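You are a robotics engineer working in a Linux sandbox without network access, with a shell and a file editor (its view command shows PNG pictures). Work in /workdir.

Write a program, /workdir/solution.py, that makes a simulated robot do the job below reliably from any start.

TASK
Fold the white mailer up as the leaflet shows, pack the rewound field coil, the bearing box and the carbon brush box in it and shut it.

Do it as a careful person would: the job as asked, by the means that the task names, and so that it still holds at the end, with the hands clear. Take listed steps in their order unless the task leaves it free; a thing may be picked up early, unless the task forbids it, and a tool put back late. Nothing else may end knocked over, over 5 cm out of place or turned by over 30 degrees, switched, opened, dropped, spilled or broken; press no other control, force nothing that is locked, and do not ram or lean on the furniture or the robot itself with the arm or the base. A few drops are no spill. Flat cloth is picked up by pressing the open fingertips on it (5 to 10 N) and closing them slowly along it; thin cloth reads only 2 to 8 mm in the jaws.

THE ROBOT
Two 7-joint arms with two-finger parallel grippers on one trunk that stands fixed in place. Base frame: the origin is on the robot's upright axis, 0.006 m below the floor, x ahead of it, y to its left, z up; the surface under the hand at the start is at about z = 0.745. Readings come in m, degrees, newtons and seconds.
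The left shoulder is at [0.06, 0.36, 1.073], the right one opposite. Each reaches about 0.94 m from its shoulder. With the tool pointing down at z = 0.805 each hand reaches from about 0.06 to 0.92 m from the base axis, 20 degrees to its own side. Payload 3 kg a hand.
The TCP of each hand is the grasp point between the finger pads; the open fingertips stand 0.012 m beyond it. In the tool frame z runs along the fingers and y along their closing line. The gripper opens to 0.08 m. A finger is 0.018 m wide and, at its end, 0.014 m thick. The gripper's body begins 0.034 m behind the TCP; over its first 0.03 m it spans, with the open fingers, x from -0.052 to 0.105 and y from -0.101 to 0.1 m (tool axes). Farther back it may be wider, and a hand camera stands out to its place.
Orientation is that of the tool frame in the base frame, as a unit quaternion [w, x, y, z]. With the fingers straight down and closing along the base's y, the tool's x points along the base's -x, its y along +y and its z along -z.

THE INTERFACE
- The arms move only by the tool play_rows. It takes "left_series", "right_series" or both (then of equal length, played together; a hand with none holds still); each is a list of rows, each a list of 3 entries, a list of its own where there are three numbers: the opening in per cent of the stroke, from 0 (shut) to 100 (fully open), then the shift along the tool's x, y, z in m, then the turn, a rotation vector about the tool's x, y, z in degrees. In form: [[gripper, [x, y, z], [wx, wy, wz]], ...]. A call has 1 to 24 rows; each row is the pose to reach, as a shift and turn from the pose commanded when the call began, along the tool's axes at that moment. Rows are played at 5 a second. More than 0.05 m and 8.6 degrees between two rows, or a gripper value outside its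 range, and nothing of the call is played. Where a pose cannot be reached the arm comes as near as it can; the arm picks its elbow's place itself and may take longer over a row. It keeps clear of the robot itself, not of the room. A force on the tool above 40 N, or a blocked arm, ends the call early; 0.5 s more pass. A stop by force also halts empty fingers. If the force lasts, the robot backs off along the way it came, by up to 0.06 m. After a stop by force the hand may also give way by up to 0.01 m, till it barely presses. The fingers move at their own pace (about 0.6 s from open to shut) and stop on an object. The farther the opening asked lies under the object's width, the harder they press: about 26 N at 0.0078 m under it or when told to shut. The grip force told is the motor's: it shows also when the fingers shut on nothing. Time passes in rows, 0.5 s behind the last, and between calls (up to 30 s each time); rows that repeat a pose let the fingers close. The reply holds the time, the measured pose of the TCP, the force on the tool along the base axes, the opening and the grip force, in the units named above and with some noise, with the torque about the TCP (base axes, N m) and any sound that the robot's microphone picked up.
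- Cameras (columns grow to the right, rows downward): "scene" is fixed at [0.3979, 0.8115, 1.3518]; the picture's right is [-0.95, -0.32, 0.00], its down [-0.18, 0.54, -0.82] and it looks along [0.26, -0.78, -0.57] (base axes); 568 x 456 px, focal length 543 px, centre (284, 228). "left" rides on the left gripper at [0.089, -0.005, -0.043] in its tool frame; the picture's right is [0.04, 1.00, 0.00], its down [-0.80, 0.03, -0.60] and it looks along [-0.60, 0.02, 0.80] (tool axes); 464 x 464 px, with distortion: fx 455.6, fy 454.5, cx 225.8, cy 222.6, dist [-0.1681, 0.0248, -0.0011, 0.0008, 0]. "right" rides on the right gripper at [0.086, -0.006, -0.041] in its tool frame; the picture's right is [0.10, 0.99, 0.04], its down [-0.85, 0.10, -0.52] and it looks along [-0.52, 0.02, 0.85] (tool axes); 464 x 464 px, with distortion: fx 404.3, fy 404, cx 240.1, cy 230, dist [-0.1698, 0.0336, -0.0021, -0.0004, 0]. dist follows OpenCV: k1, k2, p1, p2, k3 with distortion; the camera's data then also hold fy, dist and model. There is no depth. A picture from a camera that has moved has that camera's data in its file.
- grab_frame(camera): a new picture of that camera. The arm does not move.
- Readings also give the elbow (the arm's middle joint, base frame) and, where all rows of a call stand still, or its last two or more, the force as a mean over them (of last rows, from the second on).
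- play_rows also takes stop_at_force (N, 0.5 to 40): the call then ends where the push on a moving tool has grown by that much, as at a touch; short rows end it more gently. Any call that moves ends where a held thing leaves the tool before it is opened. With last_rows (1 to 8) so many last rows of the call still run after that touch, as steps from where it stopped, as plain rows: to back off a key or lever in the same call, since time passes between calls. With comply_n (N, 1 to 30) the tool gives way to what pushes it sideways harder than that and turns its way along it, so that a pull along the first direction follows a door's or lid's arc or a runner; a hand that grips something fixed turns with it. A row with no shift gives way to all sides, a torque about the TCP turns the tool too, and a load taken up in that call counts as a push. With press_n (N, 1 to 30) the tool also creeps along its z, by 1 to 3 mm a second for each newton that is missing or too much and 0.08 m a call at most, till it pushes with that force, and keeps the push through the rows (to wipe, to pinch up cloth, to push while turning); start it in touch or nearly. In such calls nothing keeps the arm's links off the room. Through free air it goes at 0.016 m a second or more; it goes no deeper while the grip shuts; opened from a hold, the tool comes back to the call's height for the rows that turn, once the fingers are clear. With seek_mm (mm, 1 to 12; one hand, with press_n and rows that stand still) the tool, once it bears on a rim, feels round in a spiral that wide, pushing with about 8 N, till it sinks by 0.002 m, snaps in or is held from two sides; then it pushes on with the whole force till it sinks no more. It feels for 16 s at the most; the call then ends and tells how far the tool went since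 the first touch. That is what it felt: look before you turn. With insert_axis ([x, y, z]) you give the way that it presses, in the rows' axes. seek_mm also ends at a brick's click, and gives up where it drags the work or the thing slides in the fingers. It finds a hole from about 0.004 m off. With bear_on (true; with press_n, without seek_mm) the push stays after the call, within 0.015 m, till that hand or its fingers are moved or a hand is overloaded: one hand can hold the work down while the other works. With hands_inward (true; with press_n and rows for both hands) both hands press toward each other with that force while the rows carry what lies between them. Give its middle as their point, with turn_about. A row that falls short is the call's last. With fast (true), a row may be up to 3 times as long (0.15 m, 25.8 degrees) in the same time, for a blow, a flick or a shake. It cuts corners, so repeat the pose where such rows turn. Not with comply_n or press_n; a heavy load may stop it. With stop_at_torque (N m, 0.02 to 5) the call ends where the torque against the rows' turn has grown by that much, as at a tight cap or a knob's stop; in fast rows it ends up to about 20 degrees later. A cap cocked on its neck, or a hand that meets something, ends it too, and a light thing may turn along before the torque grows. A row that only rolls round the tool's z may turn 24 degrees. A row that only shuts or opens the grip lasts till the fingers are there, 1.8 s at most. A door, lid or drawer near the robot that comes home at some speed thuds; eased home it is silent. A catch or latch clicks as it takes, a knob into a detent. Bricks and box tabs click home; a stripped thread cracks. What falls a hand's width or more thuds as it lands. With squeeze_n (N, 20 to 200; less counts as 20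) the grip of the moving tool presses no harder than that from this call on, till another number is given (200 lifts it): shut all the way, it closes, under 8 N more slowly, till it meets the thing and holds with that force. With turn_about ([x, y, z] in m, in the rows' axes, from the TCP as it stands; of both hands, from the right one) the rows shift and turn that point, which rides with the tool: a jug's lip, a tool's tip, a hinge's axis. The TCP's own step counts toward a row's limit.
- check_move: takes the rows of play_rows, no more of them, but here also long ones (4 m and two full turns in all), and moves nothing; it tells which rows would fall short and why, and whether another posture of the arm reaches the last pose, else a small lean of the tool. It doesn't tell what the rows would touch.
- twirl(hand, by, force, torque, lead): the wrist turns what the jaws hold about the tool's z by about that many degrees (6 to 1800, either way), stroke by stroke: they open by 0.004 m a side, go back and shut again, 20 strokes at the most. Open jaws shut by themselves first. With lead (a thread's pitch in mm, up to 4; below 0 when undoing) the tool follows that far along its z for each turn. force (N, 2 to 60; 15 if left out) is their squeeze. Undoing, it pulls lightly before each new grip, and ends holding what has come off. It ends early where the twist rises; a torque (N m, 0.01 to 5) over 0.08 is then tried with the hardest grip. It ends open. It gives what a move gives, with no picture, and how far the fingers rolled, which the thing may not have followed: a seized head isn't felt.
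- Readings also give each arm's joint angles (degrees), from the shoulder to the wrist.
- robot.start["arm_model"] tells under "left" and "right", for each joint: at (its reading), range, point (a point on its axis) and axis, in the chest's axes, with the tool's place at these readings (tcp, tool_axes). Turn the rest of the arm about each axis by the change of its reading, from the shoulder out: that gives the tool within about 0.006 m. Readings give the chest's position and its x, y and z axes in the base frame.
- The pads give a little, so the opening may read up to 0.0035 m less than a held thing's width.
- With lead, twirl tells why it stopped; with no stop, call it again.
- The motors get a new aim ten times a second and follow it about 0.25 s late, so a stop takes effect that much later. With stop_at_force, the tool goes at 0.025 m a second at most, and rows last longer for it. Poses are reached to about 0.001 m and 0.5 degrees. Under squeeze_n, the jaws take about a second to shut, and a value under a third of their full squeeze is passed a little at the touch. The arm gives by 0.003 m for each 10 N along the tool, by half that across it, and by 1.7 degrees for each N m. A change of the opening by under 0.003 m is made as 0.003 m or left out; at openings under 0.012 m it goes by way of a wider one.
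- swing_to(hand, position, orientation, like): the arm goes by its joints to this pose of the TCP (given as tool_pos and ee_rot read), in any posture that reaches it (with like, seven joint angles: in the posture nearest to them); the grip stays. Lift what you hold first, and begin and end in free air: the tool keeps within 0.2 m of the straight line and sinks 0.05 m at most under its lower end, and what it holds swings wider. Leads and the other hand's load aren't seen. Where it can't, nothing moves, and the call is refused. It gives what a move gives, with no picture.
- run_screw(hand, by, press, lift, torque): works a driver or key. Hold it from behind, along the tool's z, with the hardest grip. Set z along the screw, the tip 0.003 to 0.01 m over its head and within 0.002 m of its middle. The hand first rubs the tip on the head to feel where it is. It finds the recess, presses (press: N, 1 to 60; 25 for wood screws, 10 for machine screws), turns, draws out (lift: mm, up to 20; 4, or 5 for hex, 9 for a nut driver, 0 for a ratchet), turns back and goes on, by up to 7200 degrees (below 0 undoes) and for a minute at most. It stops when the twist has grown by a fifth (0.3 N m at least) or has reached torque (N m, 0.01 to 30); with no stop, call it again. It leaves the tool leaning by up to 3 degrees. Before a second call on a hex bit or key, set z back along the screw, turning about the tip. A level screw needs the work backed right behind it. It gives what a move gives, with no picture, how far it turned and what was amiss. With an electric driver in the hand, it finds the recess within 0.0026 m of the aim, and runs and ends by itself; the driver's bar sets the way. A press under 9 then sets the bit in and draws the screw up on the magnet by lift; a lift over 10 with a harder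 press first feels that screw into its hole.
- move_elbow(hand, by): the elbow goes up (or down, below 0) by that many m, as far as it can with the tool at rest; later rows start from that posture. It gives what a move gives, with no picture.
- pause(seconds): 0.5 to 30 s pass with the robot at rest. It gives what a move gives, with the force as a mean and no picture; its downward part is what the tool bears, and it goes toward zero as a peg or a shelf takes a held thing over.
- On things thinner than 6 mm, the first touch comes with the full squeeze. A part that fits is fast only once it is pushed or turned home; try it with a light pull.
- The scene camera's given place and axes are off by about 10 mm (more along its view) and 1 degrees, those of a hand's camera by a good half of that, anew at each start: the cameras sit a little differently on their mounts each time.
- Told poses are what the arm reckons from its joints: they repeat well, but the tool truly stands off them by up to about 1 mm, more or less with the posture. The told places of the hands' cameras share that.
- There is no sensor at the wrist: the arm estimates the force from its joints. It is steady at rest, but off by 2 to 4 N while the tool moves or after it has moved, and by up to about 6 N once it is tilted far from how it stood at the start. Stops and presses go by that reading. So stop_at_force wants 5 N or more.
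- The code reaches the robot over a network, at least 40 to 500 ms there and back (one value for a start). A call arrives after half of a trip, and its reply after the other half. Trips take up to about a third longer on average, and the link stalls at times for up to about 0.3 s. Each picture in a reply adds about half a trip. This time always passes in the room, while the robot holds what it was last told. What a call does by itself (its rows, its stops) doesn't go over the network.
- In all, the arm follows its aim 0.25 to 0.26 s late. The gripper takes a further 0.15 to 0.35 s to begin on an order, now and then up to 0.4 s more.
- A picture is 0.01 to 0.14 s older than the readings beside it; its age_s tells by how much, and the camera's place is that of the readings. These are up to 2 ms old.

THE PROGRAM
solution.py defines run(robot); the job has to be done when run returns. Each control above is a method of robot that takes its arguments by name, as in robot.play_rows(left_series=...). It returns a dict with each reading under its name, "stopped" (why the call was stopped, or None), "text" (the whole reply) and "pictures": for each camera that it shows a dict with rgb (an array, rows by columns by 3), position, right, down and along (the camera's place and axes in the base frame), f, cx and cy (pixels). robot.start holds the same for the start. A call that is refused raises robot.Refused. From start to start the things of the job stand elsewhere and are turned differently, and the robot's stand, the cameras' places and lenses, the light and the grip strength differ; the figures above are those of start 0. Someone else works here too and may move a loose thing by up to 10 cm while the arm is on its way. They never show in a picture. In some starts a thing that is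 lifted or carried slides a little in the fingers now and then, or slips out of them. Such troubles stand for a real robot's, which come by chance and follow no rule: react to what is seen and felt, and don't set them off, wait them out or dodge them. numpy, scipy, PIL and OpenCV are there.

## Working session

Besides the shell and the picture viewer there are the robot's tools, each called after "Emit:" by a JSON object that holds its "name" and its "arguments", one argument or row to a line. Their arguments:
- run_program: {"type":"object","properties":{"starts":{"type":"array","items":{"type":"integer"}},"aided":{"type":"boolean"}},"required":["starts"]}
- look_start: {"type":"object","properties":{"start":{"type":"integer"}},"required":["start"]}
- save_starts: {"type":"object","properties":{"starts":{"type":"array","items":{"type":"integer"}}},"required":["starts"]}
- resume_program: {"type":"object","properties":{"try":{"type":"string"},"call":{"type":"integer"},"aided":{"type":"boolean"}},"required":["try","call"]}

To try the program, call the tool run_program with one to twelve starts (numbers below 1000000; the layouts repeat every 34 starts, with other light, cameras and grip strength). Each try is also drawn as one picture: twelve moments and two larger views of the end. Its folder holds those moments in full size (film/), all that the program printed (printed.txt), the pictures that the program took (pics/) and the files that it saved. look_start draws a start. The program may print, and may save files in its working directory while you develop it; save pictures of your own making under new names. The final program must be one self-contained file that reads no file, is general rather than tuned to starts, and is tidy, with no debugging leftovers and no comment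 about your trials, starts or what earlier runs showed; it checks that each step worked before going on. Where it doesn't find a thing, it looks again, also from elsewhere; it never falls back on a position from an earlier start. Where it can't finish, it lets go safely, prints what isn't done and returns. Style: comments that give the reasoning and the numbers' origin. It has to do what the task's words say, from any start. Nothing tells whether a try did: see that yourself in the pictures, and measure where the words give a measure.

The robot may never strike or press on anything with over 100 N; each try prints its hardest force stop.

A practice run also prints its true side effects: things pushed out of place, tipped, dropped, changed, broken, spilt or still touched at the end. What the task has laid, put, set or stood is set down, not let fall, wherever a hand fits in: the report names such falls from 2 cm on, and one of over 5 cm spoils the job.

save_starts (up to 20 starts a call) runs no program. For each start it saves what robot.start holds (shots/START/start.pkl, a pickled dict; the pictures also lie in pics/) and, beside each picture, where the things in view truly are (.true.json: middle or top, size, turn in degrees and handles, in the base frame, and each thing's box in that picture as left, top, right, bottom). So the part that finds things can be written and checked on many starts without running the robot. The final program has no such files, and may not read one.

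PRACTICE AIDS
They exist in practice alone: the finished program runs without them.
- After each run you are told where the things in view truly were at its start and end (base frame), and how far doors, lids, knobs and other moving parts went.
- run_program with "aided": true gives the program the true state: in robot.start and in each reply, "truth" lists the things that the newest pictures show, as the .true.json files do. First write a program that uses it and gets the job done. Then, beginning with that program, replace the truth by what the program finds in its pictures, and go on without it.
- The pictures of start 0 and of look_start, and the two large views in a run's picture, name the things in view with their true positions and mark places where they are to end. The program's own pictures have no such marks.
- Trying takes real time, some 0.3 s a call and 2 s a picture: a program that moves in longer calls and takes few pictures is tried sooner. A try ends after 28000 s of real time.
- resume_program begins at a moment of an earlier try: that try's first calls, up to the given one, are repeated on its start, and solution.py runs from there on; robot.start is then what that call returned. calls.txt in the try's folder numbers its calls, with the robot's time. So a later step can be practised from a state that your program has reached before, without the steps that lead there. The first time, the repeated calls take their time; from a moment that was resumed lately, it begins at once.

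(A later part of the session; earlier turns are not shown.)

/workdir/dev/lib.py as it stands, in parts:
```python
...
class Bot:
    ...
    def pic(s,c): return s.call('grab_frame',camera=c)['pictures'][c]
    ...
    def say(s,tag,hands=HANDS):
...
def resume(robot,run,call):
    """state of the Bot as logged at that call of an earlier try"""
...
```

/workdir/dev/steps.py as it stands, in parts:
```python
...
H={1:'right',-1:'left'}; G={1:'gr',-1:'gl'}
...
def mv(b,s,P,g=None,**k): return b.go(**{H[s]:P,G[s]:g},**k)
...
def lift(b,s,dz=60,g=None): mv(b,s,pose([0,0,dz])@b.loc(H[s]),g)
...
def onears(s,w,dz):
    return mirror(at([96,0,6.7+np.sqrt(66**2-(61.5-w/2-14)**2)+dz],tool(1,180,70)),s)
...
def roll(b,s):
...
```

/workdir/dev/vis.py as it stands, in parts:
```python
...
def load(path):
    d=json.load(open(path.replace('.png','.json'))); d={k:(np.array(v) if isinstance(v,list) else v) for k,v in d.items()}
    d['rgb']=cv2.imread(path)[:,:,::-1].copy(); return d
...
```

```bash
cd /workdir; cat dev/steps.py; echo ------; cat last; echo -----; cat show
```

```text
from lib import *
H={1:'right',-1:'left'}; G={1:'gr',-1:'gl'}
DOWN=[0,0,-1]
def tool(s,cam,tilt=0,roll=0,yaw=0):
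    """cam: where the camera points with the tool upright: 0 outward, 90 to the robot, 180 inward, -90 away"""
    c=np.radians(cam); return rot('x',roll)@rot('z',s*yaw)@rot('y',s*tilt)@aim(DOWN,[s*np.cos(c),-np.sin(c),0])
def mv(b,s,P,g=None,**k): return b.go(**{H[s]:P,G[s]:g},**k)
def cs(a): return np.cos(np.radians(a)),np.sin(np.radians(a))
def touch(p,R,n,w=0):
    """pose whose fingertips' nearest corner along -n lies on the plane through p; the tips' middle lies over p"""
    n=unit(n); C=np.array([[x,y,0] for x in (-9,9) for y in (-14-w/2,14+w/2)])@R.T
    return at(np.array(p,float)-n*(C@n).min(),R)
def reframe(b): b.M=b.true_box(True)
def lift(b,s,dz=60,g=None): mv(b,s,pose([0,0,dz])@b.loc(H[s]),g)
def press(b,s,x,y,R,w=0,n=15):
    mv(b,s,[touch([x,y,70],R,[0,0,1],w),touch([x,y,8],R,[0,0,1],w)],w,step=30)
    mv(b,s,touch([x,y,3-n/2.6],R,[0,0,1],w),step=2.5)
def about(p,axis,deg):
    R=rot(axis,deg); p=np.array(p,float); return pose(p-R@p,R)
up=lambda T,z,x=0,y=0:pose([x,y,z])@T
def nose(p,R,n,w=0):
    """pose whose fingertips' foremost corner along -n lies at p"""
    n=unit(n); C=np.array([[x,y,12] for x in (-9,9) for y in (-14-w/2,14+w/2)]); d=C@R.T@n; k=np.exp(-(d-d.min())/1.5); c=k@C/k.sum()
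    return at(np.array(p,float)+n*((R@c)@n-d.min()),R,c)
def front(b):
    RH=tool(1,90,0,roll=-45)
    R=lambda a:tool(-1,np.interp(a,[30,100],[55,80]),np.interp(a,[55,135],[-8,5]),roll=np.interp(a,[55,135],[35,0]))
    def arc(a,r=50):
        c,s=cs(a); return nose([-60,-61.5-r*c-1.5*s,1.5+r*s-1.5*c],R(a),[0,-s,-c])
    U=up(arc(0),-28)
    b.go(left=up(U,130,y=-10),right=at([45,25,100],RH),gl=0,gr=80,step=40)
    press(b,1,45,25,RH,80,22); b.say('held')
    mv(b,-1,[up(U,50,y=-25),up(U,0,y=-25),U]); b.say('under')
    for a0,a1 in ((0,30),(30,100),(100,139)):
        mv(b,-1,[arc(a) for a in np.linspace(a0,a1,6)],step=10); b.say(f'a{a1}',['left'])
    mv(b,-1,[arc(a) for a in np.linspace(139,55,8)]+[up(arc(55),60)]); b.say('front done')
def wallgrip(s,a=90,x=55,r=50):
    c,sn=cs(a); return at([s*x,-61.5-r*c,1.5+r*sn],tool(s,0,0,roll=90-a),[0,0,0])
def pinch(b,s,a=90):
    mv(b,s,[pose([0,0,70])@wallgrip(s,a),wallgrip(s,a)],80,step=30)
    mv(b,s,None,0,hold=2); b.say('pinched',[H[s]])
def wing(B,B0=None,w=0,r=138,x=125):
    c,s=cs(B); return at([x,61.5+r*c,1.5+r*s],tool(1,180,55,roll=(B if B0 is None else B0)-90),[0,w/2,0])
def where(b,n,p):
    from geo import frames
    return np.round(app(inv(b.M)@b.true_box()@frames(b.ang)[n],p))

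def lidgrip(B,base=0,L=0,w=0,dr=0):
    return about([0,-61.5,1.5],'x',base)@about([0,61.5,1.5],'x',B)@pose([0,dr,0])@about([0,124,1.5],'x',L)@wing(0,0,w)
def back(b):
    mv(b,1,[up(b.loc('right'),60),up(wing(20,48,80),80,x=90)])
    pinch(b,-1); W=wallgrip(-1)
    mv(b,-1,up(about([0,0,0],'y',-17)@W,65),step=10); b.say('lifted',['left'])
    mv(b,1,[up(wing(20,48,80),0,x=60),wing(20,48,80)]); b.say('under')
    b.go(left=[W],right=[lidgrip(4,23,0,80)],step=10); b.say('lowered')
    b.go(right=[lidgrip(4,23,0,w) for w in (70,55,40,25,10,3,3)],gr=[60,45,30,15,5,0,0],hold=2); b.say('pinched'); out(np.round(app(inv(b.true_box()@__import__('geo').frames(b.ang)['rw']),b.meas('right')[:3,3]),1))
    mv(b,1,[lidgrip(a,np.interp(a,[4,50],[23,0])) for a in np.linspace(4,90,14)]); b.say('90')
    mv(b,1,lidgrip(90,dr=-4),step=2); b.say('strut')
    RH=tool(-1,0,20)
    mv(b,-1,None,50); mv(b,-1,[up(W,40),up(W,40,x=-150),at([-200,0,80],RH)],80); b.say('free')
    press(b,-1,-200,0,RH,80,18); b.say('held')
    for a0,a1 in ((90,115),(115,137)):
        mv(b,1,[lidgrip(a,dr=-2) for a in np.linspace(a0,a1,5)]); b.say(f'a{a1}',['right'])
    mv(b,1,[lidgrip(a,dr=-2) for a in np.linspace(135,68,10)]); b.say('back',['right'])
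    mv(b,1,None,60); mv(b,1,b.loc('right')@pose([0,0,-60])); b.say('released',['right'])
from geo import frames
def mirror(T,s):
    S=np.diag([s,1,1,1.]); return S@T@np.diag([1,s,1,1.])
def earpose(s,end,e,wall,off=0):
    R=tool(1,np.interp(e,[0,112],[152,230]),50,np.interp(e,[0,40,112],[-5,0,21])) if end>0 else tool(1,np.interp(e,[0,112],[160,130]),np.interp(e,[60,140],[40,25]),-5)
    E=frames({'F':wall,'B':wall,'rbe':e,'rfe':e})['rbe' if end>0 else 'rfe']; n=-E[:3,2]
    C=np.array([[x,y,z] for x in (-9,9) for y in (-14,14) for z in (0,-10)])@R.T
    return mirror(at(app(E,[94.7+38,end*(61.5+35),0])+n*(off-(C@n).min()),R),s)
def ears(b,s,top=140):
    for end in (1,-1):
        a=b.ang['B' if end>0 else 'F']; P=lambda e,off=0:earpose(s,end,e,a+3*np.sin(np.radians(e)),off)
        mv(b,s,[up(P(0,7),50,x=s*70),up(P(0,7),10,x=s*45),P(0,7)],0); b.say('at ear',[H[s]])
        for a0,a1 in ((0,60),(60,top)):
            mv(b,s,[P(e) for e in np.linspace(a0,a1,7)]); b.say(f'e{a1}',[H[s]])
        mv(b,s,[P(e) for e in np.linspace(top,60,6)]+[up(P(60),50,x=s*50)]); b.say('released',[H[s]])
def chain(s,o,t,i,d,R,w=0,off=0):
    E=frames({'ro':o,'rt':t,'ri':i})['ri']; return mirror(nose(app(E,[168.3+d,0,-off]),R,-E[:3,2],w),s)
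def pinch(b,s,a=75,x=50):
    W=wallgrip(s,a,x)
    mv(b,s,[up(W,70),W],60,step=30)
    mv(b,s,None,0,hold=2); b.sync(H[s]); b.say('pinched',[H[s]])
def prefold(b,s):
    W=b.loc(H[-s]); U=mirror(at([205,0,31],tool(1,180,65)),s)
    mv(b,s,[up(U,70,x=60),up(U,5,x=55)],0)
    mv(b,-s,up(about([0,0,0],'y',-10*s)@W,45),step=10); b.say('lifted',[H[-s]]); out(where(b,H[s][0]+'i',[s*228,0,0]))
    mv(b,s,U); mv(b,-s,W,step=10); b.say('lowered')
    K=np.array([(20,6,5,44,65),(45,12,10,38,60),(70,17,14,36,50),(92,25,20,35,40)])
    P=lambda o:chain(s,*[np.interp(o,K[:,0],K[:,j]) for j in range(4)],tool(1,np.interp(o,[35,80],[180,130]),np.interp(o,K[:,0],K[:,4])))
    for a0,a1 in ((20,50),(50,75),(75,92)):
        mv(b,s,[P(o) for o in np.linspace(a0,a1,6)]); b.say(f'o{a1}')
    mv(b,s,[P(o) for o in np.linspace(92,35,8)]+[up(P(35),20,x=s*70)]); b.say('released')
def onears(s,w,dz):
    return mirror(at([96,0,6.7+np.sqrt(66**2-(61.5-w/2-14)**2)+dz],tool(1,180,70)),s)
def earhold(b,s):
    mv(b,s,[up(onears(s,80,25),0,x=s*40),onears(s,80,12)],80)
    mv(b,s,onears(s,80,-1),step=3); b.say('on ears',[H[s]])
def upright(b,s):
    ws=[80,80,74,68,62,56,50,44,38,32,26,20,15,10,5,0,0]
    mv(b,s,[onears(s,w,np.interp(w,[0,30],[-4,-1])) for w in ws],ws[2:]+[0,0],hold=2); b.say('upright')
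def die(s,x,z,tilt,w=46,roll=8):
    R=tool(1,90,tilt,roll); return mirror(at([x,0,z],R,[0,w/2+7,12]),s)
def stand(b,s):
    mv(b,s,[die(s,230,110,35,0),die(s,195,62,35,0)],0)
    mv(b,s,[die(s,*k,0) for k in [(170,76,35),(140,90,28),(115,95,18),(97,95,14)]],step=8); b.say('stand')
def roll(b,s):
    mv(b,s,[die(s,95,97,10,w) for w in (5,15,30,46)],[15,30,46,46]); b.say('opened')
    for K,w in (([(80,101,5),(62,92,0),(52,73,0)],46),([(52,50,0)],46),([(52,27,0)],46)):
        mv(b,s,[die(s,*k,w) for k in K],w,step=8); b.say('roll')
    P=lambda w,z:die(s,np.interp(w,[9.8,46],[99.5,105])-w-7,z,0,w)
    for ws in ((38,30),(24,18),(13,)):
        mv(b,s,[P(w,27) for w in ws],list(ws),hold=2,step=2); b.say(f'w{ws[-1]}')
    for z in (23,20,17): mv(b,s,P(13,z),step=1.5); b.say(f'z{z}')
    mv(b,s,P(10,17),10,hold=2); b.say('w10')
------
#!/bin/bash
d=$(ls -d /workdir/runs/*/ | sort -V | tail -1); echo $d; cat $d/out.txt
-----
#!/usr/bin/env python3
import sys,glob,cv2,numpy as np,os
a=sys.argv[1:]
ds=sorted(glob.glob('/workdir/runs/*/'),key=lambda d:int(os.path.basename(d[:-1]).split('_')[0]))
d=ds[-1]; sc=1; cols=3; sel=None
for x in a:
    if x.startswith('r'): d=[q for q in ds if int(os.path.basename(q[:-1]).split('_')[0])==int(x[1:])][0]
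    elif x.startswith('s'): sc=float(x[1:])
    elif x.startswith('c'): cols=int(x[1:])
    else: sel=x
fs=[f for f in sorted(glob.glob(d+'pics/*.png')) if not os.path.basename(f).startswith('000')]
if sel: fs=eval('fs[%s]'%sel) if ':' in sel else [fs[int(i)] for i in sel.split(',')]
ims=[]
for f in fs:
    i=cv2.imread(f)
    if 'scene' not in f: i=i[::-1,::-1]
    i=cv2.resize(i,(int(464*sc*i.shape[1]/i.shape[0]),int(464*sc)),interpolation=cv2.INTER_CUBIC); cv2.putText(i,os.path.basename(f)[:-4],(3,15),0,.5,(0,255,255),1); ims.append(i)
rows=[np.hstack(ims[i:i+cols]) for i in range(0,len(ims),cols)]; W=max(r.shape[1] for r in rows)
cv2.imwrite('/workdir/tmp/a.png',np.vstack([np.pad(r,((0,0),(0,W-r.shape[1]),(0,0))) for r in rows])); print(d,len(fs))
```

```bash
cd /workdir; cat dev/geo.py; echo ------; cat dev/clear.py; echo -----; cat dev/kin.py; echo ----; cat dev/vis.py; ls; ls runs 2>/dev/null | tail -5
```

```text
from kin import *
import cv2
def mir(p): return [(-x,y) for x,y in p[::-1]]
def flip(p): return [(x,-y) for x,y in p[::-1]]
ear=[(94.7,64.5),(148,64.5),(151,67.7),(151,106.5),(126.5,120),(94.7,122)]
wing=[(87,126.5),(96,128),(104,132),(113,139),(122,148.5),(131,161),(141,176.6),(141,217.7),(87,237)]
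tk=[(83,244),(83,279),(81.3,287.3),(76.6,294.2),(69.7,298.9),(61.4,300.5)]
# name: parent, hinge point, hinge axis, outline
PAN={'base':(None,None,None,[(98,-61.5),(98,61.5),(-98,61.5),(-98,-61.5)]),
 'F':('base',(0,-61.5),(-1,0),[(95,-124),(95,-61.5),(-95,-61.5),(-95,-124)]),
 'B':('base',(0,61.5),(1,0),[(95,61.5),(95,124),(-95,124),(-95,61.5)]),
 'L':('B',(0,124),(1,0),[(87,124),(87,244),(-87,244),(-87,124)]),
 'T':('L',(0,244),(1,0),tk+mir(tk))}
for c,s in (('r',1),('l',-1)):
    m=(lambda p:p) if s>0 else mir
    for n,par,x,p in (('fe','F',94.7,flip(ear)),('be','B',94.7,ear),('w','L',87,wing),('o','base',98,[(98,-63),(161.5,-63),(161.5,63),(98,63)]),('t',c+'o',161.5,[(161.5,-59),(168.3,-59),(168.3,59),(161.5,59)]),('i',c+'t',168.3,[(168.3,-59),(228.5,-55.8),(228.5,55.8),(168.3,59)])):
        PAN[c+n]=(par,(s*x,0),(0,-s),m(p))
def frames(ang):
    F={}
    for n,(par,p,a,_) in PAN.items():
        if par is None: F[n]=np.eye(4); continue
        R=rot([*a,0],ang.get(n,0)); c=np.array([*p,1.5]); F[n]=F[par]@pose(c-R@c,R)
    return F
def prism(A,B):
    n=len(A); return [A,B]+[np.array([A[i],A[(i+1)%n],B[(i+1)%n],B[i]]) for i in range(n)]
def rect(x0,x1,y0,y1,z): return np.array([[x0,y0,z],[x1,y0,z],[x1,y1,z],[x0,y1,z]],float)
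def ring(r,z): return np.array([[r*np.cos(t),r*np.sin(t),z] for t in np.arange(8)*np.pi/4])
def hand_faces(w):
    bx=lambda l,h:prism(rect(l[0],h[0],l[1],h[1],l[2]),rect(l[0],h[0],l[1],h[1],h[2]))
    f=bx((-20,-101,-108),(20,101,-34))+bx((-52,-16,-84),(-28,16,-43))+bx((77,-14,-83),(106,14,-45))+bx((25,-75,-145),(70,-25,-110))+prism(ring(45,-107),ring(45,-260))+prism(rect(72,96,-5,5,-68),rect(15,39,-5,5,-98))
    for s in (1,-1): f+=prism(rect(-9,9,s*w/2,s*(w/2+14),12),rect(-10.5,10.5,s*w/2,s*(w/2+26),-34))
    return f
def card_faces(ang):
    F=frames(ang); f=[]
    for n,(_,_,_,p) in PAN.items():
        p=np.array(p,float); f+=[(app(F[n],q),(215,225,235)) for q in prism(np.c_[p,0*p[:,0]],np.c_[p,0*p[:,0]+3])]
    return f
def render(faces,view,up=(0,0,1),centre=(0,30,90),S=420,sc=.8):
    z=unit(view); x=unit(np.cross(z,up)); R=np.array([x,np.cross(z,x),z]); im=np.full((S,S,3),40,np.uint8); zb=np.full((S,S),1e9); Y,X=np.mgrid[:S,:S]
    for P,col in faces:
        Q=(P-centre)@R.T*sc+[S/2,S/2,0]; n=np.cross(Q-Q[0],np.roll(Q,-1,0)-Q[0]).sum(0)
        if abs(n[2])<1e-3*np.linalg.norm(n) or not n.any(): continue
        n=unit(n); m=np.zeros((S,S),np.uint8); pts=np.round(Q[:,:2]*16).astype(np.int32); cv2.fillPoly(m,[pts],1,shift=4); cv2.polylines(m,[pts],True,2,shift=4)
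        i=np.nonzero(m); d=np.clip(Q[0,2]-(n[0]*(i[1]-Q[0,0])+n[1]*(i[0]-Q[0,1]))/n[2],Q[:,2].min(),Q[:,2].max()); k=d<zb[i]; i=(i[0][k],i[1][k]); zb[i]=d[k]
        im[i]=np.array(col)*(.55+.45*abs(n@unit([.3,.5,.8])))*np.where(m[i]==2,.5,1)[:,None]
    return im
def scene(ang,hands,box=np.eye(4),**k):
    f=[(app(box,p),c) for p,c in card_faces(ang)]+[(rect(-300,300,-110,330,-.5),(60,90,120))]
    for (T,w),c in zip(hands,((120,200,120),(120,120,230))): f+=[(app(T,p),c) for p in hand_faces(w)]
    return [render(f,v,u,**k) for v,u in (((0.02,1,-.08),(0,0,1)),((-1,0.02,-.08),(0,0,1)),((0.01,0.02,-1),(0,1,0)),((.5,.8,-.7),(0,0,1)))]
if __name__=='__main__':
    import sys,glob
    L=pickle.load(open(glob.glob(f'/workdir/runs/{int(sys.argv[1]):03d}_*/log.pkl')[0],'rb')); rows=[]; ang={}
    for l in L:
        ang.update(l.get('ang',{}))
        if str(l['n']) in sys.argv[2:]:
            I=inv(l['M']); hs=[]
            for h in HANDS:
                q=l['r'][h+'_ee_rot']; hs.append((I@pose(np.array(l['r'][h+'_tool_pos'])*1000,Rot.from_quat([q[1],q[2],q[3],q[0]]).as_matrix()),l['r'][h+'_gripper_width']*1000))
            im=np.hstack(scene(ang,hs,I@l['box'])); cv2.putText(im,f"{l['n']} {l['tag']}",(3,15),0,.5,(0,255,255)); rows.append(im)
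    cv2.imwrite('/workdir/tmp/a.png',np.vstack(rows))
------
from geo import *
def _pts(p,d=6):
    p=np.array(p,float); o=[]
    for a,b in zip(p,np.roll(p,-1,0)):
        n=int(np.linalg.norm(b-a)/3)+1; o+=[a+(b-a)*i/n for i in range(n)]
    for x in np.arange(p[:,0].min()+3,p[:,0].max(),d):
        for y in np.arange(p[:,1].min()+3,p[:,1].max(),d):
            if cv2.pointPolygonTest(p.astype(np.float32),(float(x),float(y)),False)>0: o.append([x,y])
    o=np.array(o); return np.c_[o,0*o[:,0]+1.5]
PTS={n:_pts(v[3]) for n,v in PAN.items()}
def parts(w):
    P={'body':((-20,-101,-108),(20,101,-34)),'mid':((-28,-45,-108),(28,45,-70)),'block':((-52,-16,-84),(-20,16,-43)),'cam':((75,-16,-85),(108,16,-43)),'stalk':((20,-8,-100),(80,8,-68)),
       'wrist':((-43,-43,-270),(43,43,-108)),'knob':((20,-78,-145),(78,-20,-108)),'cable':((-6,40,-132),(6,105,-70))}
    for s in (1,-1):
        P[f'root{s}']=((-10,min(s*(w/2+3),s*(w/2+25)),-34),(10,max(s*(w/2+3),s*(w/2+25)),-18))
        P[f'tip{s}']=((-9,min(s*w/2,s*(w/2+14)),-18),(9,max(s*w/2,s*(w/2+14)),12))
    return P
def sd(Q,lo,hi):
    d=np.maximum(np.array(lo)-Q,Q-np.array(hi)); return np.linalg.norm(np.maximum(d,0),axis=1)+np.minimum(d.max(1),0)
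def corners(lo,hi,n=2): return np.array(np.meshgrid(*[np.linspace(a,b,n) for a,b in zip(lo,hi)])).reshape(3,-1).T
def cloud(ang,box=np.eye(4)):
    F=frames(ang); return np.vstack([app(box@F[n],PTS[n]) for n in PAN]),np.concatenate([[n]*len(PTS[n]) for n in PAN])
def clearance(T,w,cl,touch=(),edge=-1e9):
    """(distance, part, panel); fingers may touch the panels named"""
    X,N=cl; Q=app(inv(T),X); best=(1e9,); free=~np.isin(N,touch)
    for n,(lo,hi) in parts(w).items():
        fing=n[:3] in('tip','roo'); d=sd(Q,lo,hi)-1.5
        if fing: d=np.where(free,d,1e9)
        i=d.argmin(); best=min(best,(round(d[i],1),n,str(N[i])))
        if not(fing and 'bench' in touch):
            C=app(T,corners(lo,hi,3)); best=min(best,(round(np.maximum(C[:,2],edge-C[:,1]).min(),1),n,'bench'))
    return best
def between(T1,w1,T2,w2):
    best=(1e9,)
    for (A,wa),(B,wb) in (((T1,w1),(T2,w2)),((T2,w2),(T1,w1))):
        for m,(lo,hi) in parts(wa).items():
            Q=app(inv(B)@A,corners(lo,hi,5))
            for n,(l,h) in parts(wb).items(): best=min(best,(round(sd(Q,l,h).min(),1),m,n))
    return best
def joints(h,path,x=500,y=0,yaw=-90,q=None):
    M=pose([x,y,740],rot('z',yaw)); a=ARM[h]; q=a.q0 if q is None else q; Q=[]; E=0
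    for T in path: q,e=a.follow(M@T,q); Q.append(q); E=max(E,e)
    return np.array(Q),E
def draw(frames_,**k):
    cv2.imwrite('/workdir/tmp/a.png',np.vstack([np.hstack(scene(*f,**k)) for f in frames_]))
-----
from lib import *
AM=pickle.load(open('/workdir/shots/0/start.pkl','rb'))['arm_model']
CH=np.array([0,0,1073.])
def _rod(a,t):
    K=np.array([[0,-a[2],a[1]],[a[2],0,-a[0]],[-a[1],a[0],0]]); return np.eye(3)+np.sin(t)*K+(1-np.cos(t))*K@K
class Arm:
    def __init__(s,h):
        m=AM[h]; s.q0=np.array(m['at']); s.lim=np.array(m['range']); s.P=np.array(m['point'])*1000+CH; s.A=np.array([unit(a) for a in m['axis']])
        ax=np.array(m['tool_axes']); s.T0=pose(np.array(m['tcp'])*1000+CH,aim(ax[2],ax[0]))
    def fk(s,q):
        T=np.eye(4); P=[];A=[]
        for i in range(7):
            P.append(app(T,s.P[i])); A.append(T[:3,:3]@s.A[i])
            R=_rod(s.A[i],np.radians(q[i]-s.q0[i])); T=T@pose(s.P[i]-R@s.P[i],R)
        return T@s.T0,np.array(P),np.array(A)
    def ik(s,T,q,it=30,null=0.0):
        q=np.array(q,float)
        for k in range(it):
            X,P,A=s.fk(q); e=np.r_[(T[:3,3]-X[:3,3])/1000,.3*np.radians(rotvec(T[:3,:3]@X[:3,:3].T))]
            if np.linalg.norm(e)<1e-5 and k>0: break
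            J=np.vstack([np.cross(A,(X[:3,3]-P)/1000).T,.3*A.T]); w=np.ones(7)
            for _ in range(3):
                Jw=J*w; Ji=Jw.T@np.linalg.inv(Jw@Jw.T+1e-5*np.eye(6)); d=np.degrees(Ji@e)*w
                if null and k==0:
                    g=np.clip(s.lim[:,0]+25-q,0,None)-np.clip(q-s.lim[:,1]+25,0,None); d+=w*((np.eye(7)-Ji@Jw)@(g*null))
                bad=((q+d>s.lim[:,1])&(q>=s.lim[:,1]-1e-6))|((q+d<s.lim[:,0])&(q<=s.lim[:,0]+1e-6))
                if not bad.any(): break
                w[bad]=0
            d*=min(1,10/max(1e-9,abs(d).max())); q=np.clip(q+d,s.lim[:,0],s.lim[:,1])
        return q,np.linalg.norm(e)*1000
    def follow(s,T,q,null=0.0):
        X=s.fk(q)[0]; D=inv(X)@T; n=int(max(np.linalg.norm(D[:3,3])/30,np.linalg.norm(rotvec(D[:3,:3]))/8))+1
        for i in range(n): q,e=s.ik(blend(X,T,(i+1)/n),q,null=null)
        return q,e
ARM={h:Arm(h) for h in HANDS}
----
import json,cv2,numpy as np
from lib import *
def load(path):
    d=json.load(open(path.replace('.png','.json'))); d={k:(np.array(v) if isinstance(v,list) else v) for k,v in d.items()}
    d['rgb']=cv2.imread(path)[:,:,::-1].copy(); return d
def project(pic,P):
    Q=(np.asarray(P,float)-pic['position']*1000)@np.array([pic['right'],pic['down'],pic['along']]).T
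    x=Q[...,0]/Q[...,2]; y=Q[...,1]/Q[...,2]
    if 'dist' in pic:
        k1,k2,p1,p2,k3=pic['dist']; r=x*x+y*y; g=1+k1*r+k2*r*r+k3*r**3
        g=np.where(r>1.2,10,g)
        x,y=x*g+2*p1*x*y+p2*(r+2*x*x),y*g+p1*(r+2*y*y)+2*p2*x*y
    return np.stack([pic['f']*x+pic['cx'],pic.get('fy',pic['f'])*y+pic['cy']],-1)
def rectify(pic,M,x0,x1,y0,y1,s,z=3):
    X,Y=np.meshgrid(np.arange(x0,x1,1/s),np.arange(y1,y0,-1/s))
    uv=project(pic,app(M,np.stack([X,Y,X*0+z],-1))).astype(np.float32)
    return cv2.remap(pic['rgb'],uv[...,0],uv[...,1],cv2.INTER_CUBIC)
def truth_of(i):
    T={}
    for c in ('scene','left','right'):
        for t in json.load(open(f'/workdir/shots/{i}/pics/000_{c}.true.json'))['things']: T[t['name']]=t
    return T
dev
last
pics
runs
shots
show
solution.py
start0
tmp
022_start3
023_start3
024_start3
025_start3
026_start3
```

```bash
cd /workdir; cat runs/024_start3/out.txt; echo; cat runs/025_start3/out.txt; echo; cat runs/026_start3/out.txt; ls runs/026_start3 runs/026_start3/film; ls pics tmp | head -60
```

```text
62 start L[-39,-72,40 e0.4 F-2,-1,2 g2.9/26] R[256,-2,87 e1.1 F-1,-1,-1 g0.0/20] box 0,0,0/0,0,0 B=52 F=75 lbe=72 lfe=69 rbe=68 rfe=72 ro=45 rt=6
65 free L[-199,1,129 e1.7 F-2,-1,1 g59.8/0] R[256,-1,86 e0.5 F-1,-1,0 g0.0/20] box 0,0,0/0,0,0 F=67 rfe=68
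67 on ears L[-96,1,73 e3.7 F-3,-3,18 g79.2/0] box 0,0,0/0,0,0 
68 w56 L[-97,1,70 e4.1 F-5,-4,18 g55.1/0] box 0,0,0/0,0,0 B=63 F=78 lfe=67 rfe=72 ro=39
69 w38 L[-97,1,65 e3.4 F-4,-5,17 g36.7/0] box 1,1,0/0,0,-1 B=73 F=81 lbe=70 ro=37
70 w20 L[-96,0,60 e3.1 F-4,-2,15 g18.7/0] box 1,1,0/0,0,-1 B=82 F=87 ro=27
71 w6 L[-98,1,56 e5.0 F-6,-4,24 g9.4/0] box 1,1,3/0,-1,-1 B=85 F=85 lfe=65 lo=2 ro=19
74 roll L[-97,1,54 e3.2 F-5,-3,14 g4.0/0] R[125,0,94 e0.1 F1,0,0 g0.0/21] box 2,1,1/0,-1,-1 B=88 F=87 lbe=68 rfe=68 ro=11
75 roll L[-97,1,54 e3.1 F-5,-2,14 g4.0/0] R[130,0,95 e0.4 F1,0,0 g45.7/0] box 2,1,2/0,-1,-1 
76 roll L[-97,1,54 e3.1 F-5,-2,14 g4.0/0] R[82,0,73 e0.4 F1,0,2 g45.7/0] box 2,1,2/0,-1,-1 
77 roll L[-97,1,54 e3.0 F-5,-2,14 g4.0/0] R[82,0,51 e0.9 F0,-1,2 g45.7/0] box 2,1,2/0,-1,-1 
78 roll L[-97,1,53 e2.6 F-3,0,10 g4.3/0] R[83,0,28 e0.7 F0,0,2 g45.7/0] box 4,0,0/0,0,-1 B=90 F=89 lbe=65 lfe=60 rbe=65 rfe=65 ro=6
79 w30 L[-97,1,53 e2.5 F-3,-1,11 g4.3/0] R[88,0,29 e0.7 F-1,0,2 g29.9/0] box 4,0,0/0,0,-1 
80 w18 L[-97,1,53 e2.5 F-3,-1,11 g4.3/0] R[92,0,28 e0.4 F-1,0,2 g17.6/0] box 4,0,0/0,0,-1 
81 w9.8 L[-97,1,53 e2.5 F-3,-1,11 g4.3/0] R[94,0,28 e0.6 F0,0,2 g9.7/0] box 4,0,1/0,0,-1 
82 squeezed L[-97,1,53 e2.4 F-3,-1,10 g4.3/0] R[94,-1,28 e0.8 F0,0,2 g0.0/20] box 4,0,1/0,0,-1 
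84 open L[-97,1,53 e2.0 F-2,-1,10 g4.7/0] R[94,-1,29 e1.1 F-2,0,2 g39.6/0] box 6,0,1/0,0,-1 lbe=62 lfe=59 rbe=60 rfe=63 ro=4
85 left off L[-96,0,90 e1.5 F-1,-2,0 g5.4/0] R[95,0,28 e0.3 F0,0,1 g40.0/0] box 6,-1,0/0,0,-1 B=61 F=67 ro=17
86 right off L[-96,0,90 e1.7 F0,-2,1 g5.4/0] R[95,0,128 e0.4 F1,-1,1 g40.0/0] box 6,-1,0/0,0,-1 

65 start L[-199,1,129 e1.6 F-2,-1,1 g59.8/0] R[256,-1,86 e0.5 F-1,-1,0 g0.0/20] box 0,0,0/0,0,0 B=52 F=67 lbe=72 lfe=69 rbe=68 rfe=68 ro=45 rt=6
67 on ears L[-97,0,73 e1.9 F0,-2,13 g79.6/0] box 0,0,0/0,0,0 
69 stand L[-97,1,73 e2.1 F0,-1,10 g79.6/0] R[104,0,94 e0.9 F2,-3,0 g0.0/21] box 1,0,0/0,0,0 lbe=70 lfe=67 rbe=93 rfe=93 ri=4 ro=91 rt=9
70 upright L[-98,1,58 e4.9 F-6,-4,22 g8.6/0] R[104,0,94 e1.1 F2,-2,0 g0.0/20] box -3,1,1/0,0,0 B=82 F=79 lbe=67 lfe=62 rbe=90 rfe=90 ro=90
71 opened L[-98,1,56 e3.7 F-6,-4,17 g3.2/0] R[125,0,92 e0.6 F1,0,1 g45.7/0] box -3,1,2/0,-1,0 B=84
72 roll L[-97,1,56 e2.7 F-5,-3,16 g3.6/0] R[82,0,74 e1.3 F3,1,4 g45.4/0] box -2,1,1/0,0,0 F=81 lfe=60 rbe=98 rfe=97 ri=14 rt=70
73 roll L[-97,1,56 e2.6 F-5,-2,16 g3.6/0] R[81,0,52 e2.1 F1,-1,5 g45.7/0] box -2,1,0/0,0,0 rbe=90 rfe=95 ri=49
74 roll L[-98,1,56 e2.9 F-6,-3,15 g3.6/0] R[82,-1,29 e1.4 F0,-1,4 g46.1/0] box -2,1,0/0,0,0 rfe=89 ri=74 ro=88
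75 w30 L[-97,1,55 e1.9 F-4,0,12 g4.3/0] R[87,0,28 e0.3 F-2,0,2 g30.2/1] box 1,2,2/0,-1,0 B=85 lbe=65 lfe=56 ri=86
76 w18 L[-97,1,54 e1.6 F-4,0,9 g4.3/0] R[93,0,28 e1.4 F1,-1,2 g18.4/4] box 2,2,2/0,-1,0 F=83 lfe=55 ri=100 ro=90 rt=68
   ! 77 {'stopped': 'stopped in row 4 (right hand): the held thing left the tool; the commanded pose is now the measured one'}
77 w9.8 L[-98,1,55 e0.0 F-5,0,8 g5.0/0] R[96,0,28 e0.0 F1,0,2 g9.4/3] box 1,1,1/0,-1,0 ri=111
78 squeezed L[-98,1,55 e0.2 F-2,-1,2 g5.0/0] R[96,0,28 e0.1 F0,-1,2 g9.4/26] box 1,1,1/0,-1,0 
80 open L[-98,1,55 e0.2 F-1,-1,2 g5.4/0] R[96,0,28 e0.2 F-1,-1,2 g40.3/1] box 1,2,0/0,0,0 ri=97 ro=88 rt=60
81 left off L[-98,1,94 e0.6 F-1,0,1 g5.4/0] R[96,0,28 e0.4 F-1,-1,2 g40.3/0] box 6,1,0/0,0,0 B=82 ri=94 rt=58
82 right off L[-98,1,94 e0.9 F-1,0,0 g5.4/0] R[96,0,128 e0.3 F1,-1,2 g40.3/0] box -3,-9,0/0,0,0 B=59 F=67 rbe=69 rfe=69 ri=62 ro=49 rt=37

   ! 70 {'stopped': 'stopped in row 16 (left hand): the force on the tool passed its limit at 45 N (the readings are from after the stop); the commanded pose is now the measured one'}
70 upright L[-98,6,64 e0.0 F0,1,2 g10.1/0] R[104,1,94 e0.0 F1,-2,0 g0.0/20] box -49,7,0/0,0,-3 B=59 F=68 lbe=67 lfe=71 rbe=76 rfe=79 ri=2 ro=67 rt=7
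71 opened L[-97,5,65 e1.3 F1,-1,1 g0.0/0] R[125,0,92 e1.2 F0,-1,1 g46.1/0] box -52,4,0/0,0,-3 F=66
72 roll L[-97,4,65 e1.6 F1,-2,1 g0.0/0] R[80,2,84 e10.9 F1,-4,24 g45.0/0] box -55,3,0/0,0,-2 B=56 lfe=69 rbe=87 rfe=87 ri=7 ro=85 rt=17
   ! 73 {'stopped': 'stopped in row 3 (right hand): the force on the tool passed its limit at 50 N (the readings are from after the stop); the commanded pose is now the measured one'}
73 roll L[-98,5,64 e0.0 F-2,-1,2 g0.0/0] R[77,2,81 e0.0 F1,0,2 g46.1/0] box -135,13,0/0,0,-6 rbe=71 rfe=72 ri=1 ro=55 rt=7
74 roll L[-97,5,64 e1.1 F-2,0,2 g0.0/0] R[83,0,28 e1.5 F1,-1,2 g46.1/0] box -176,22,0/0,0,-7 B=54 F=64 rbe=68 rfe=68 ri=-0 ro=29 rt=5
75 w30 L[-97,5,64 e1.1 F-2,0,2 g0.0/0] R[88,0,28 e0.9 F0,-1,2 g30.2/0] box -176,22,0/0,0,-7 
76 w18 L[-97,5,64 e1.0 F-2,0,2 g0.0/0] R[93,0,28 e1.5 F0,-1,2 g18.4/0] box -176,22,0/0,0,-7 
77 w13 L[-97,5,64 e1.0 F-2,0,2 g0.0/0] R[94,0,28 e1.2 F0,-1,2 g13.3/0] box -176,22,0/0,0,-7 
78 z23 L[-97,5,64 e1.0 F-2,0,2 g0.0/0] R[94,0,24 e1.3 F0,-1,2 g13.3/0] box -176,22,0/0,0,-7 ro=27
79 z20 L[-97,5,64 e1.0 F-2,0,2 g0.0/0] R[94,0,21 e1.4 F0,0,2 g13.3/0] box -176,22,0/0,0,-7 
80 z17 L[-97,5,64 e1.0 F-2,0,2 g0.0/0] R[95,1,18 e1.8 F-1,0,1 g13.3/0] box -176,22,0/0,0,-7 ro=25
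81 w10 L[-97,5,64 e1.1 F-2,0,2 g0.0/0] R[95,1,18 e1.3 F-1,0,1 g10.4/0] box -176,22,0/0,0,-7 
83 open L[-97,5,64 e1.0 F-2,0,2 g0.0/0] R[95,1,18 e1.5 F0,0,1 g40.3/0] box -176,22,0/0,0,-7 
84 left off L[-97,5,104 e0.9 F1,-1,0 g0.0/0] R[95,1,18 e1.5 F-1,0,1 g40.3/0] box -176,22,0/0,0,-7 
85 right off L[-97,5,104 e0.9 F0,-1,-1 g0.0/0] R[95,0,118 e1.1 F0,0,2 g40.3/0] box -176,22,0/0,0,-7 ro=36
runs/026_start3:
calls.txt
film
film.png
log.pkl
out.txt
pics
printed.txt
solution.py

runs/026_start3/film:
00_134s.png
01_145s.png
02_145s.png
03_154s.png
04_154s.png
05_162s.png
06_162s.png
07_172s.png
08_172s.png
09_178s.png
10_178s.png
11_182s.png
pics:

tmp:
a.png
b.png
m0.png
m1.png
t1.py
t2.py
t3.py
tab.py
```

View /workdir/start0/pics/000_scene.png

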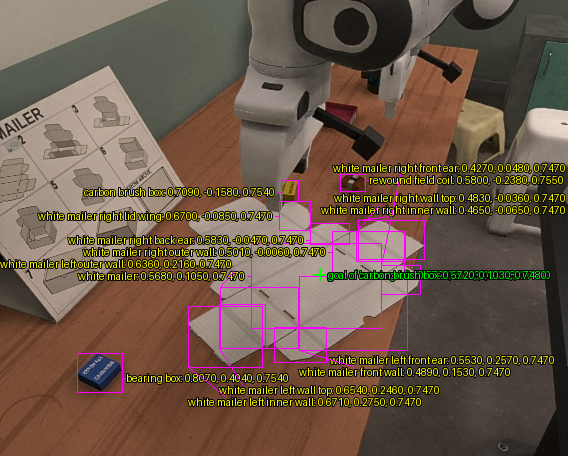

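```bash
cd /workdir; python3 -c "
import pickle
L=pickle.load(open('runs/025_start3/log.pkl','rb'))
for t in L[2]['truth']: print({k:v for k,v in t.items() if k not in ('box',)})
" | cut -c1-420; cat runs/025_start3/printed.txt | head; tail -20 runs/025_start3/calls.txt | cut -c1-200
```

```text
{'name': 'white mailer', 'centre': [0.506, 0.026, 0.738], 'size': [0.196, 0.123, 0.003], 'yaw': -86.0, 'tilt': 0, 'foot_top_z': [0.736, 0.74]}
{'name': 'rewound field coil', 'centre': [0.665, 0.396, 0.746], 'size': [0.048, 0.04, 0.019], 'yaw': -65.0, 'tilt': 0, 'foot_top_z': [0.736, 0.755]}
{'name': 'white mailer inside', 'top': [0.51, 0.027, 0.74], 'size': [0.152, 0.096], 'yaw': -86.0}
{'name': 'white mailer right inner wall', 'centre': [0.512, -0.061, 0.838], 'handles': [[0.512, -0.055, 0.86]], 'moves': 'turns', 'axis': [-1.0, -0.07, 0.0], 'pivot': [0.513, -0.069, 0.808], 'now': 3.9, 'shut_open': [90.0, 0.0]}
{'name': 'white mailer right wall top', 'centre': [0.513, -0.07, 0.805], 'moves': 'turns', 'axis': [-1.0, -0.07, 0.0], 'pivot': [0.513, -0.07, 0.801], 'now': 9.3, 'shut_open': [90.0, 0.0]}
{'name': 'white mailer left front ear', 'centre': [0.449, 0.128, 0.775], 'handles': [[0.468, 0.138, 0.779]], 'moves': 'turns', 'axis': [0.37, 0.03, -0.93], 'pivot': [0.425, 0.116, 0.768], 'now': 66.9, 'shut_open': [90.0, 0.0]}
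{'name': 'white mailer left back ear', 'centre': [0.558, 0.135, 0.778], 'handles': [[0.538, 0.141, 0.787]], 'moves': 'turns', 'axis': [0.61, 0.05, 0.79], 'pivot': [0.58, 0.127, 0.763], 'now': 69.9, 'shut_open': [90.0, 0.0]}
{'name': 'white mailer right outer wall', 'centre': [0.513, -0.071, 0.77], 'moves': 'turns', 'axis': [-1.0, -0.07, 0.0], 'pivot': [0.513, -0.072, 0.738], 'now': 91.3, 'shut_open': [90.0, 0.0]}
{'name': 'white mailer left outer wall', 'centre': [0.496, 0.156, 0.738], 'moves': 'turns', 'axis': [1.0, 0.07, 0.0], 'pivot': [0.499, 0.124, 0.738], 'now': 0.7, 'shut_open': [90.0, 0.0]}
{'name': 'white mailer right front ear', 'centre': [0.465, -0.07, 0.776], 'handles': [[0.487, -0.068, 0.781]], 'moves': 'turns', 'axis': [-0.37, -0.03, 0.93], 'pivot': [0.439, -0.074, 0.768], 'now': 93.0, 'shut_open': [90.0, 0.0]}
{'name': 'white mailer right back ear', 'centre': [0.571, -0.063, 0.779], 'handles': [[0.551, -0.063, 0.789]], 'moves': 'turns', 'axis': [-0.61, -0.05, -0.79], 'pivot': [0.594, -0.062, 0.764], 'now': 92.6, 'shut_open': [90.0, 0.0]}
{'name': 'white mailer left wall top', 'centre': [0.494, 0.191, 0.739], 'moves': 'turns', 'axis': [1.0, 0.07, 0.0], 'pivot': [0.494, 0.187, 0.739], 'now': 1.2, 'shut_open': [90.0, 0.0]}
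{'name': 'white mailer left inner wall', 'centre': [0.491, 0.225, 0.741], 'handles': [[0.49, 0.248, 0.742]], 'moves': 'turns', 'axis': [1.0, 0.07, 0.0], 'pivot': [0.494, 0.194, 0.739], 'now': 1.3, 'shut_open': [90.0, 0.0]}
{'name': 'white mailer left lid wing', 'centre': [0.635, 0.147, 0.836], 'handles': [[0.64, 0.17, 0.846]], 'moves': 'turns', 'axis': [0.61, 0.05, 0.79], 'pivot': [0.635, 0.123, 0.834], 'now': 1.3, 'shut_open': [90.0, 0.0]}
{'name': 'white mailer front wall', 'centre': [0.433, 0.021, 0.767], 'moves': 'turns', 'axis': [-0.07, 1.0, 0.0], 'pivot': [0.444, 0.022, 0.738], 'now': 68.0, 'shut_open': [90.0, 0.0]}
{'name': 'white mailer right lid wing', 'centre': [0.651, -0.074, 0.836], 'handles': [[0.661, -0.096, 0.846]], 'moves': 'turns', 'axis': [-0.61, -0.05, -0.79], 'pivot': [0.648, -0.05, 0.834], 'now': -0.6, 'shut_open': [90.0, 0.0]}
64 144.9 s play_rows
65 146.4 s play_rows
66 148.4 s play_rows
67 150.0 s play_rows
68 153.7 s play_rows
69 157.5 s play_rows
70 161.8 s play_rows
71 164.7 s play_rows
72 167.0 s play_rows
73 168.2 s play_rows
74 169.4 s play_rows
75 171.1 s play_rows
76 173.4 s play_rows
77 175.0 s play_rows
78 176.6 s play_rows
79 176.7 s grab_frame
80 178.4 s play_rows
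81 179.4 s play_rows
82 181.0 s play_rows
83 181.0 s grab_frame
```

```bash
cd /workdir; cat >> dev/steps.py <<'E'
def upright(b,s):
    for ws,dz in (((72,64,56),-1),((50,44,38),-1),((32,26,20),-2),((15,10,6),-3)):
        if mv(b,s,[onears(s,w,dz) for w in ws],list(ws),hold=1): raise SystemExit
        b.say(f'w{ws[-1]}',[H[s]])
    mv(b,s,onears(s,6,-5),hold=1); b.say('upright')
E
cat > solution.py <<'E'
import sys; sys.path.insert(0,'/workdir/dev')
from steps import *
def run(robot):
    b=resume(robot,25,69)
    upright(b,-1)
    roll(b,1); b.pic('scene')
    mv(b,1,None,40,hold=2); b.say('open'); lift(b,-1,40); b.say('left off'); lift(b,1,100); b.say('right off'); b.pic('right')
E
```

```text
(no output)
```

Emit:
{"name": "resume_program", "arguments": {
  "try": "025_start3",
  "call": 69,
  "aided": true
}}

```text
start 3: the program ran to its end; ended at 191 s after 21 calls; force stops 0; side effects: none; picture: runs/027_start3/film.png
truly, at the start (base frame, m): white mailer middle [0.573, 0.029, 0.738], turned -86.0 degrees; rewound field coil middle [0.665, 0.396, 0.746], turned -65.0 degrees; white mailer inside top [0.577, 0.029, 0.739], turned -86.0 degrees; bearing box middle [0.654, -0.335, 0.745], turned 16.0 degrees; carbon brush box middle [0.542, -0.275, 0.745], turned -79.0 degrees; white mailer left inner wall middle [0.56, 0.228, 0.738], turned to 0.0 degrees (shut 90.0, open 0.0); white mailer left wall top middle [0.562, 0.193, 0.738], turned to 0.0 degrees (shut 90.0, open 0.0); white mailer left outer wall middle [0.565, 0.159, 0.738], turned to 0.0 degrees (shut 90.0, open 0.0); white mailer left front ear middle [0.474, 0.145, 0.738], turned to -0.0 degrees (shut 90.0, open 0.0); white mailer left back ear middle [0.657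, 0.157, 0.738], turned to 0.0 degrees (shut 90.0, open 0.0); white mailer right inner wall middle [0.587, -0.17, 0.738], turned to 0.0 degrees (shut 90.0, open 0.0); white mailer right wall top middle [0.585, -0.136, 0.738], turned to 0.0 degrees (shut 90.0, open 0.0); white mailer right outer wall middle [0.582, -0.101, 0.738], turned to 0.0 degrees (shut 90.0, open 0.0); white mailer right front ear middle [0.49, -0.099, 0.738], turned to -0.0 degrees (shut 90.0, open 0.0); white mailer right back ear middle [0.673, -0.087, 0.738], turned to 0.0 degrees (shut 90.0, open 0.0); white mailer left lid wing middle [0.751, 0.152, 0.738], turned to 0.0 degrees (shut 90.0, open 0.0)
truly, at the end (base frame, m): white mailer middle [0.501, 0.027, 0.738], turned -86.0 degrees; rewound field coil middle [0.665, 0.396, 0.746], turned -65.0 degrees; white mailer inside top [0.505, 0.027, 0.739], turned -86.0 degrees; bearing box middle [0.654, -0.335, 0.745], turned 16.0 degrees; white mailer right inner wall middle [0.508, -0.084, 0.808], turned to 45.4 degrees (shut 90.0, open 0.0); white mailer left back ear middle [0.549, 0.139, 0.776], turned to 60.6 degrees (shut 90.0, open 0.0); white mailer left front ear middle [0.441, 0.135, 0.774], turned to 53.4 degrees (shut 90.0, open 0.0); white mailer right wall top middle [0.509, -0.111, 0.789], turned to 53.9 degrees (shut 90.0, open 0.0); white mailer left outer wall middle [0.492, 0.157, 0.738], turned to 0.1 degrees (shut 90.0, open 0.0); white mailer right back ear middle [0.561, -0.074, 0.777], turned to 68.5 degrees (shut 90.0, open 0.0); white mailer right front ear middle [0.458, -0.081, 0.776], turned to 68.9 degrees (shut 90.0, open 0.0); white mailer right outer wall middle [0.508, -0.092, 0.762], turned to 49.3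 degrees (shut 90.0, open 0.0); white mailer left wall top middle [0.49, 0.192, 0.738], turned to 1.0 degrees (shut 90.0, open 0.0); white mailer right lid wing middle [0.629, -0.075, 0.846], turned to -0.6 degrees (shut 90.0, open 0.0); white mailer left inner wall middle [0.488, 0.226, 0.739], turned to 1.0 degrees (shut 90.0, open 0.0); white mailer back wall middle [0.577, 0.032, 0.766], turned to 61.0 degrees (shut 90.0, open 0.0)
truly, parts that move: white mailer left inner wall turns from 90 (shut) to 0 (open) degrees: 0 at the start, 0 to 1.3 on the way, 1 at the end; white mailer left wall top turns from 90 (shut) to 0 (open) degrees: 0 at the start, 0 to 1 on the way, 1 at the end; white mailer left outer wall turns from 90 (shut) to 0 (open) degrees: 0 at the start, 0 to 2 on the way, 0.1 at the end; white mailer left front ear turns from 90 (shut) to 0 (open) degrees: -0 at the start, -0 to 66.9 on the way, 53.4 at the end; white mailer left back ear turns from 90 (shut) to 0 (open) degrees: 0 at the start, 0 to 70.6 on the way, 60.6 at the end; white mailer right inner wall turns from 90 (shut) to 0 (open) degrees: 0 at the start, 0 to 77.6 on the way, 45.4 at the end; white mailer right wall top turns from 90 (shut) to 0 (open) degrees: 0 at the start, 0 to 98.8 on the way, 53.9 at the end; white mailer right outer wall turns from 90 (shut) to 0 (open) degrees: 0 at the start, 0 to 91.3 on the way, 49.3 at the end
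```

```bash
cd /workdir; ./last; ./show
```

```text
/workdir/runs/027_start3/
70 w56 L[-97,1,70 e1.4 F-2,-2,8 g55.8/0] box 1,0,0/0,0,0 B=63 F=72 lbe=70 lfe=67 rbe=93 rfe=93 ri=4 ro=91 rt=9
71 w38 L[-96,0,66 e1.2 F-3,-4,11 g37.8/0] box 0,0,0/0,0,0 B=71
72 w20 L[-97,2,62 e3.2 F-5,0,13 g19.1/0] box -1,0,0/0,0,0 B=78 F=76 rbe=90 rfe=91
73 w6 L[-99,3,57 e6.0 F-8,-2,20 g9.4/0] box 0,0,0/0,0,0 B=83 F=80 lbe=67 lfe=62
74 upright L[-100,3,56 e7.3 F-8,0,25 g8.3/0] R[104,0,94 e1.1 F2,-2,1 g0.0/20] box 0,0,1/0,0,0 
75 opened L[-100,2,55 e6.5 F-9,1,22 g8.3/0] R[124,0,93 e0.8 F1,0,1 g46.1/0] box 0,0,2/0,-1,0 B=85 F=82 lfe=60 lo=2 rt=16
76 roll L[-99,2,55 e5.9 F-7,-3,21 g9.4/0] R[82,-1,74 e1.1 F1,0,3 g45.7/0] box 1,0,0/0,0,0 lbe=64 lfe=57 ri=12 rt=72
77 roll L[-100,1,55 e5.8 F-10,-4,19 g9.4/0] R[82,0,51 e0.9 F1,0,4 g46.1/0] box 1,0,0/0,0,0 F=84 ri=32 rt=85
78 roll L[-99,1,55 e5.5 F-9,-3,20 g10.1/0] R[81,0,27 e0.7 F-1,0,2 g46.1/0] box 1,0,0/0,0,0 lfe=55 ri=50 ro=89 rt=90
   ! 79 {'stopped': 'stopped in row 5 (right hand): the held thing left the tool; the commanded pose is now the measured one'}
79 w30 L[-98,2,53 e0.0 F0,-1,4 g5.4/0] R[88,0,28 e0.0 F1,-1,2 g29.2/2] box 2,1,0/0,0,-1 B=91 F=87 lbe=61 lfe=53 lo=0 ri=54 rt=99
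80 w18 L[-98,2,53 e0.2 F-1,0,5 g5.4/0] R[91,1,28 e1.5 F0,0,4 g21.2/14] box 2,2,0/0,0,-1 ri=68 rt=94
81 w13 L[-98,2,53 e0.2 F0,0,5 g5.4/0] R[92,0,28 e1.7 F-2,0,3 g19.8/23] box 2,1,0/0,0,-1 ri=74 rt=90
82 z23 L[-98,2,53 e0.1 F0,0,5 g5.4/0] R[92,0,28 e5.4 F0,0,11 g19.8/22] box 2,1,0/0,0,-1 
83 z20 L[-98,2,53 e0.2 F0,0,4 g5.4/0] R[92,0,28 e8.4 F1,-3,18 g19.4/22] box 2,1,0/0,0,-1 ri=76 rt=88
84 z17 L[-98,2,53 e0.1 F0,0,4 g5.4/0] R[92,0,28 e11.4 F2,-5,26 g19.4/21] box 2,2,0/0,0,-1 B=89
85 w10 L[-98,2,53 e0.3 F0,0,4 g5.4/0] R[92,0,28 e11.5 F1,-7,28 g19.4/22] box 2,2,0/0,0,-1 ri=78
87 open L[-99,2,53 e0.4 F-3,-1,5 g5.4/0] R[92,0,29 e11.8 F0,-1,2 g40.3/1] box 2,2,0/0,0,-1 rfe=89 ri=71 rt=80
88 left off L[-98,1,92 e1.4 F0,0,1 g5.8/0] R[92,0,29 e11.9 F-1,-1,1 g40.3/0] box 5,1,0/0,0,0 B=84 F=84 ri=69
89 right off L[-98,2,92 e1.5 F-1,0,1 g5.8/0] R[95,0,116 e0.7 F1,-1,2 g40.3/0] box -1,-5,0/0,0,0 B=61 F=68 rbe=69 rfe=69 ri=45 ro=49 rt=54
/workdir/runs/027_start3/ 2
```

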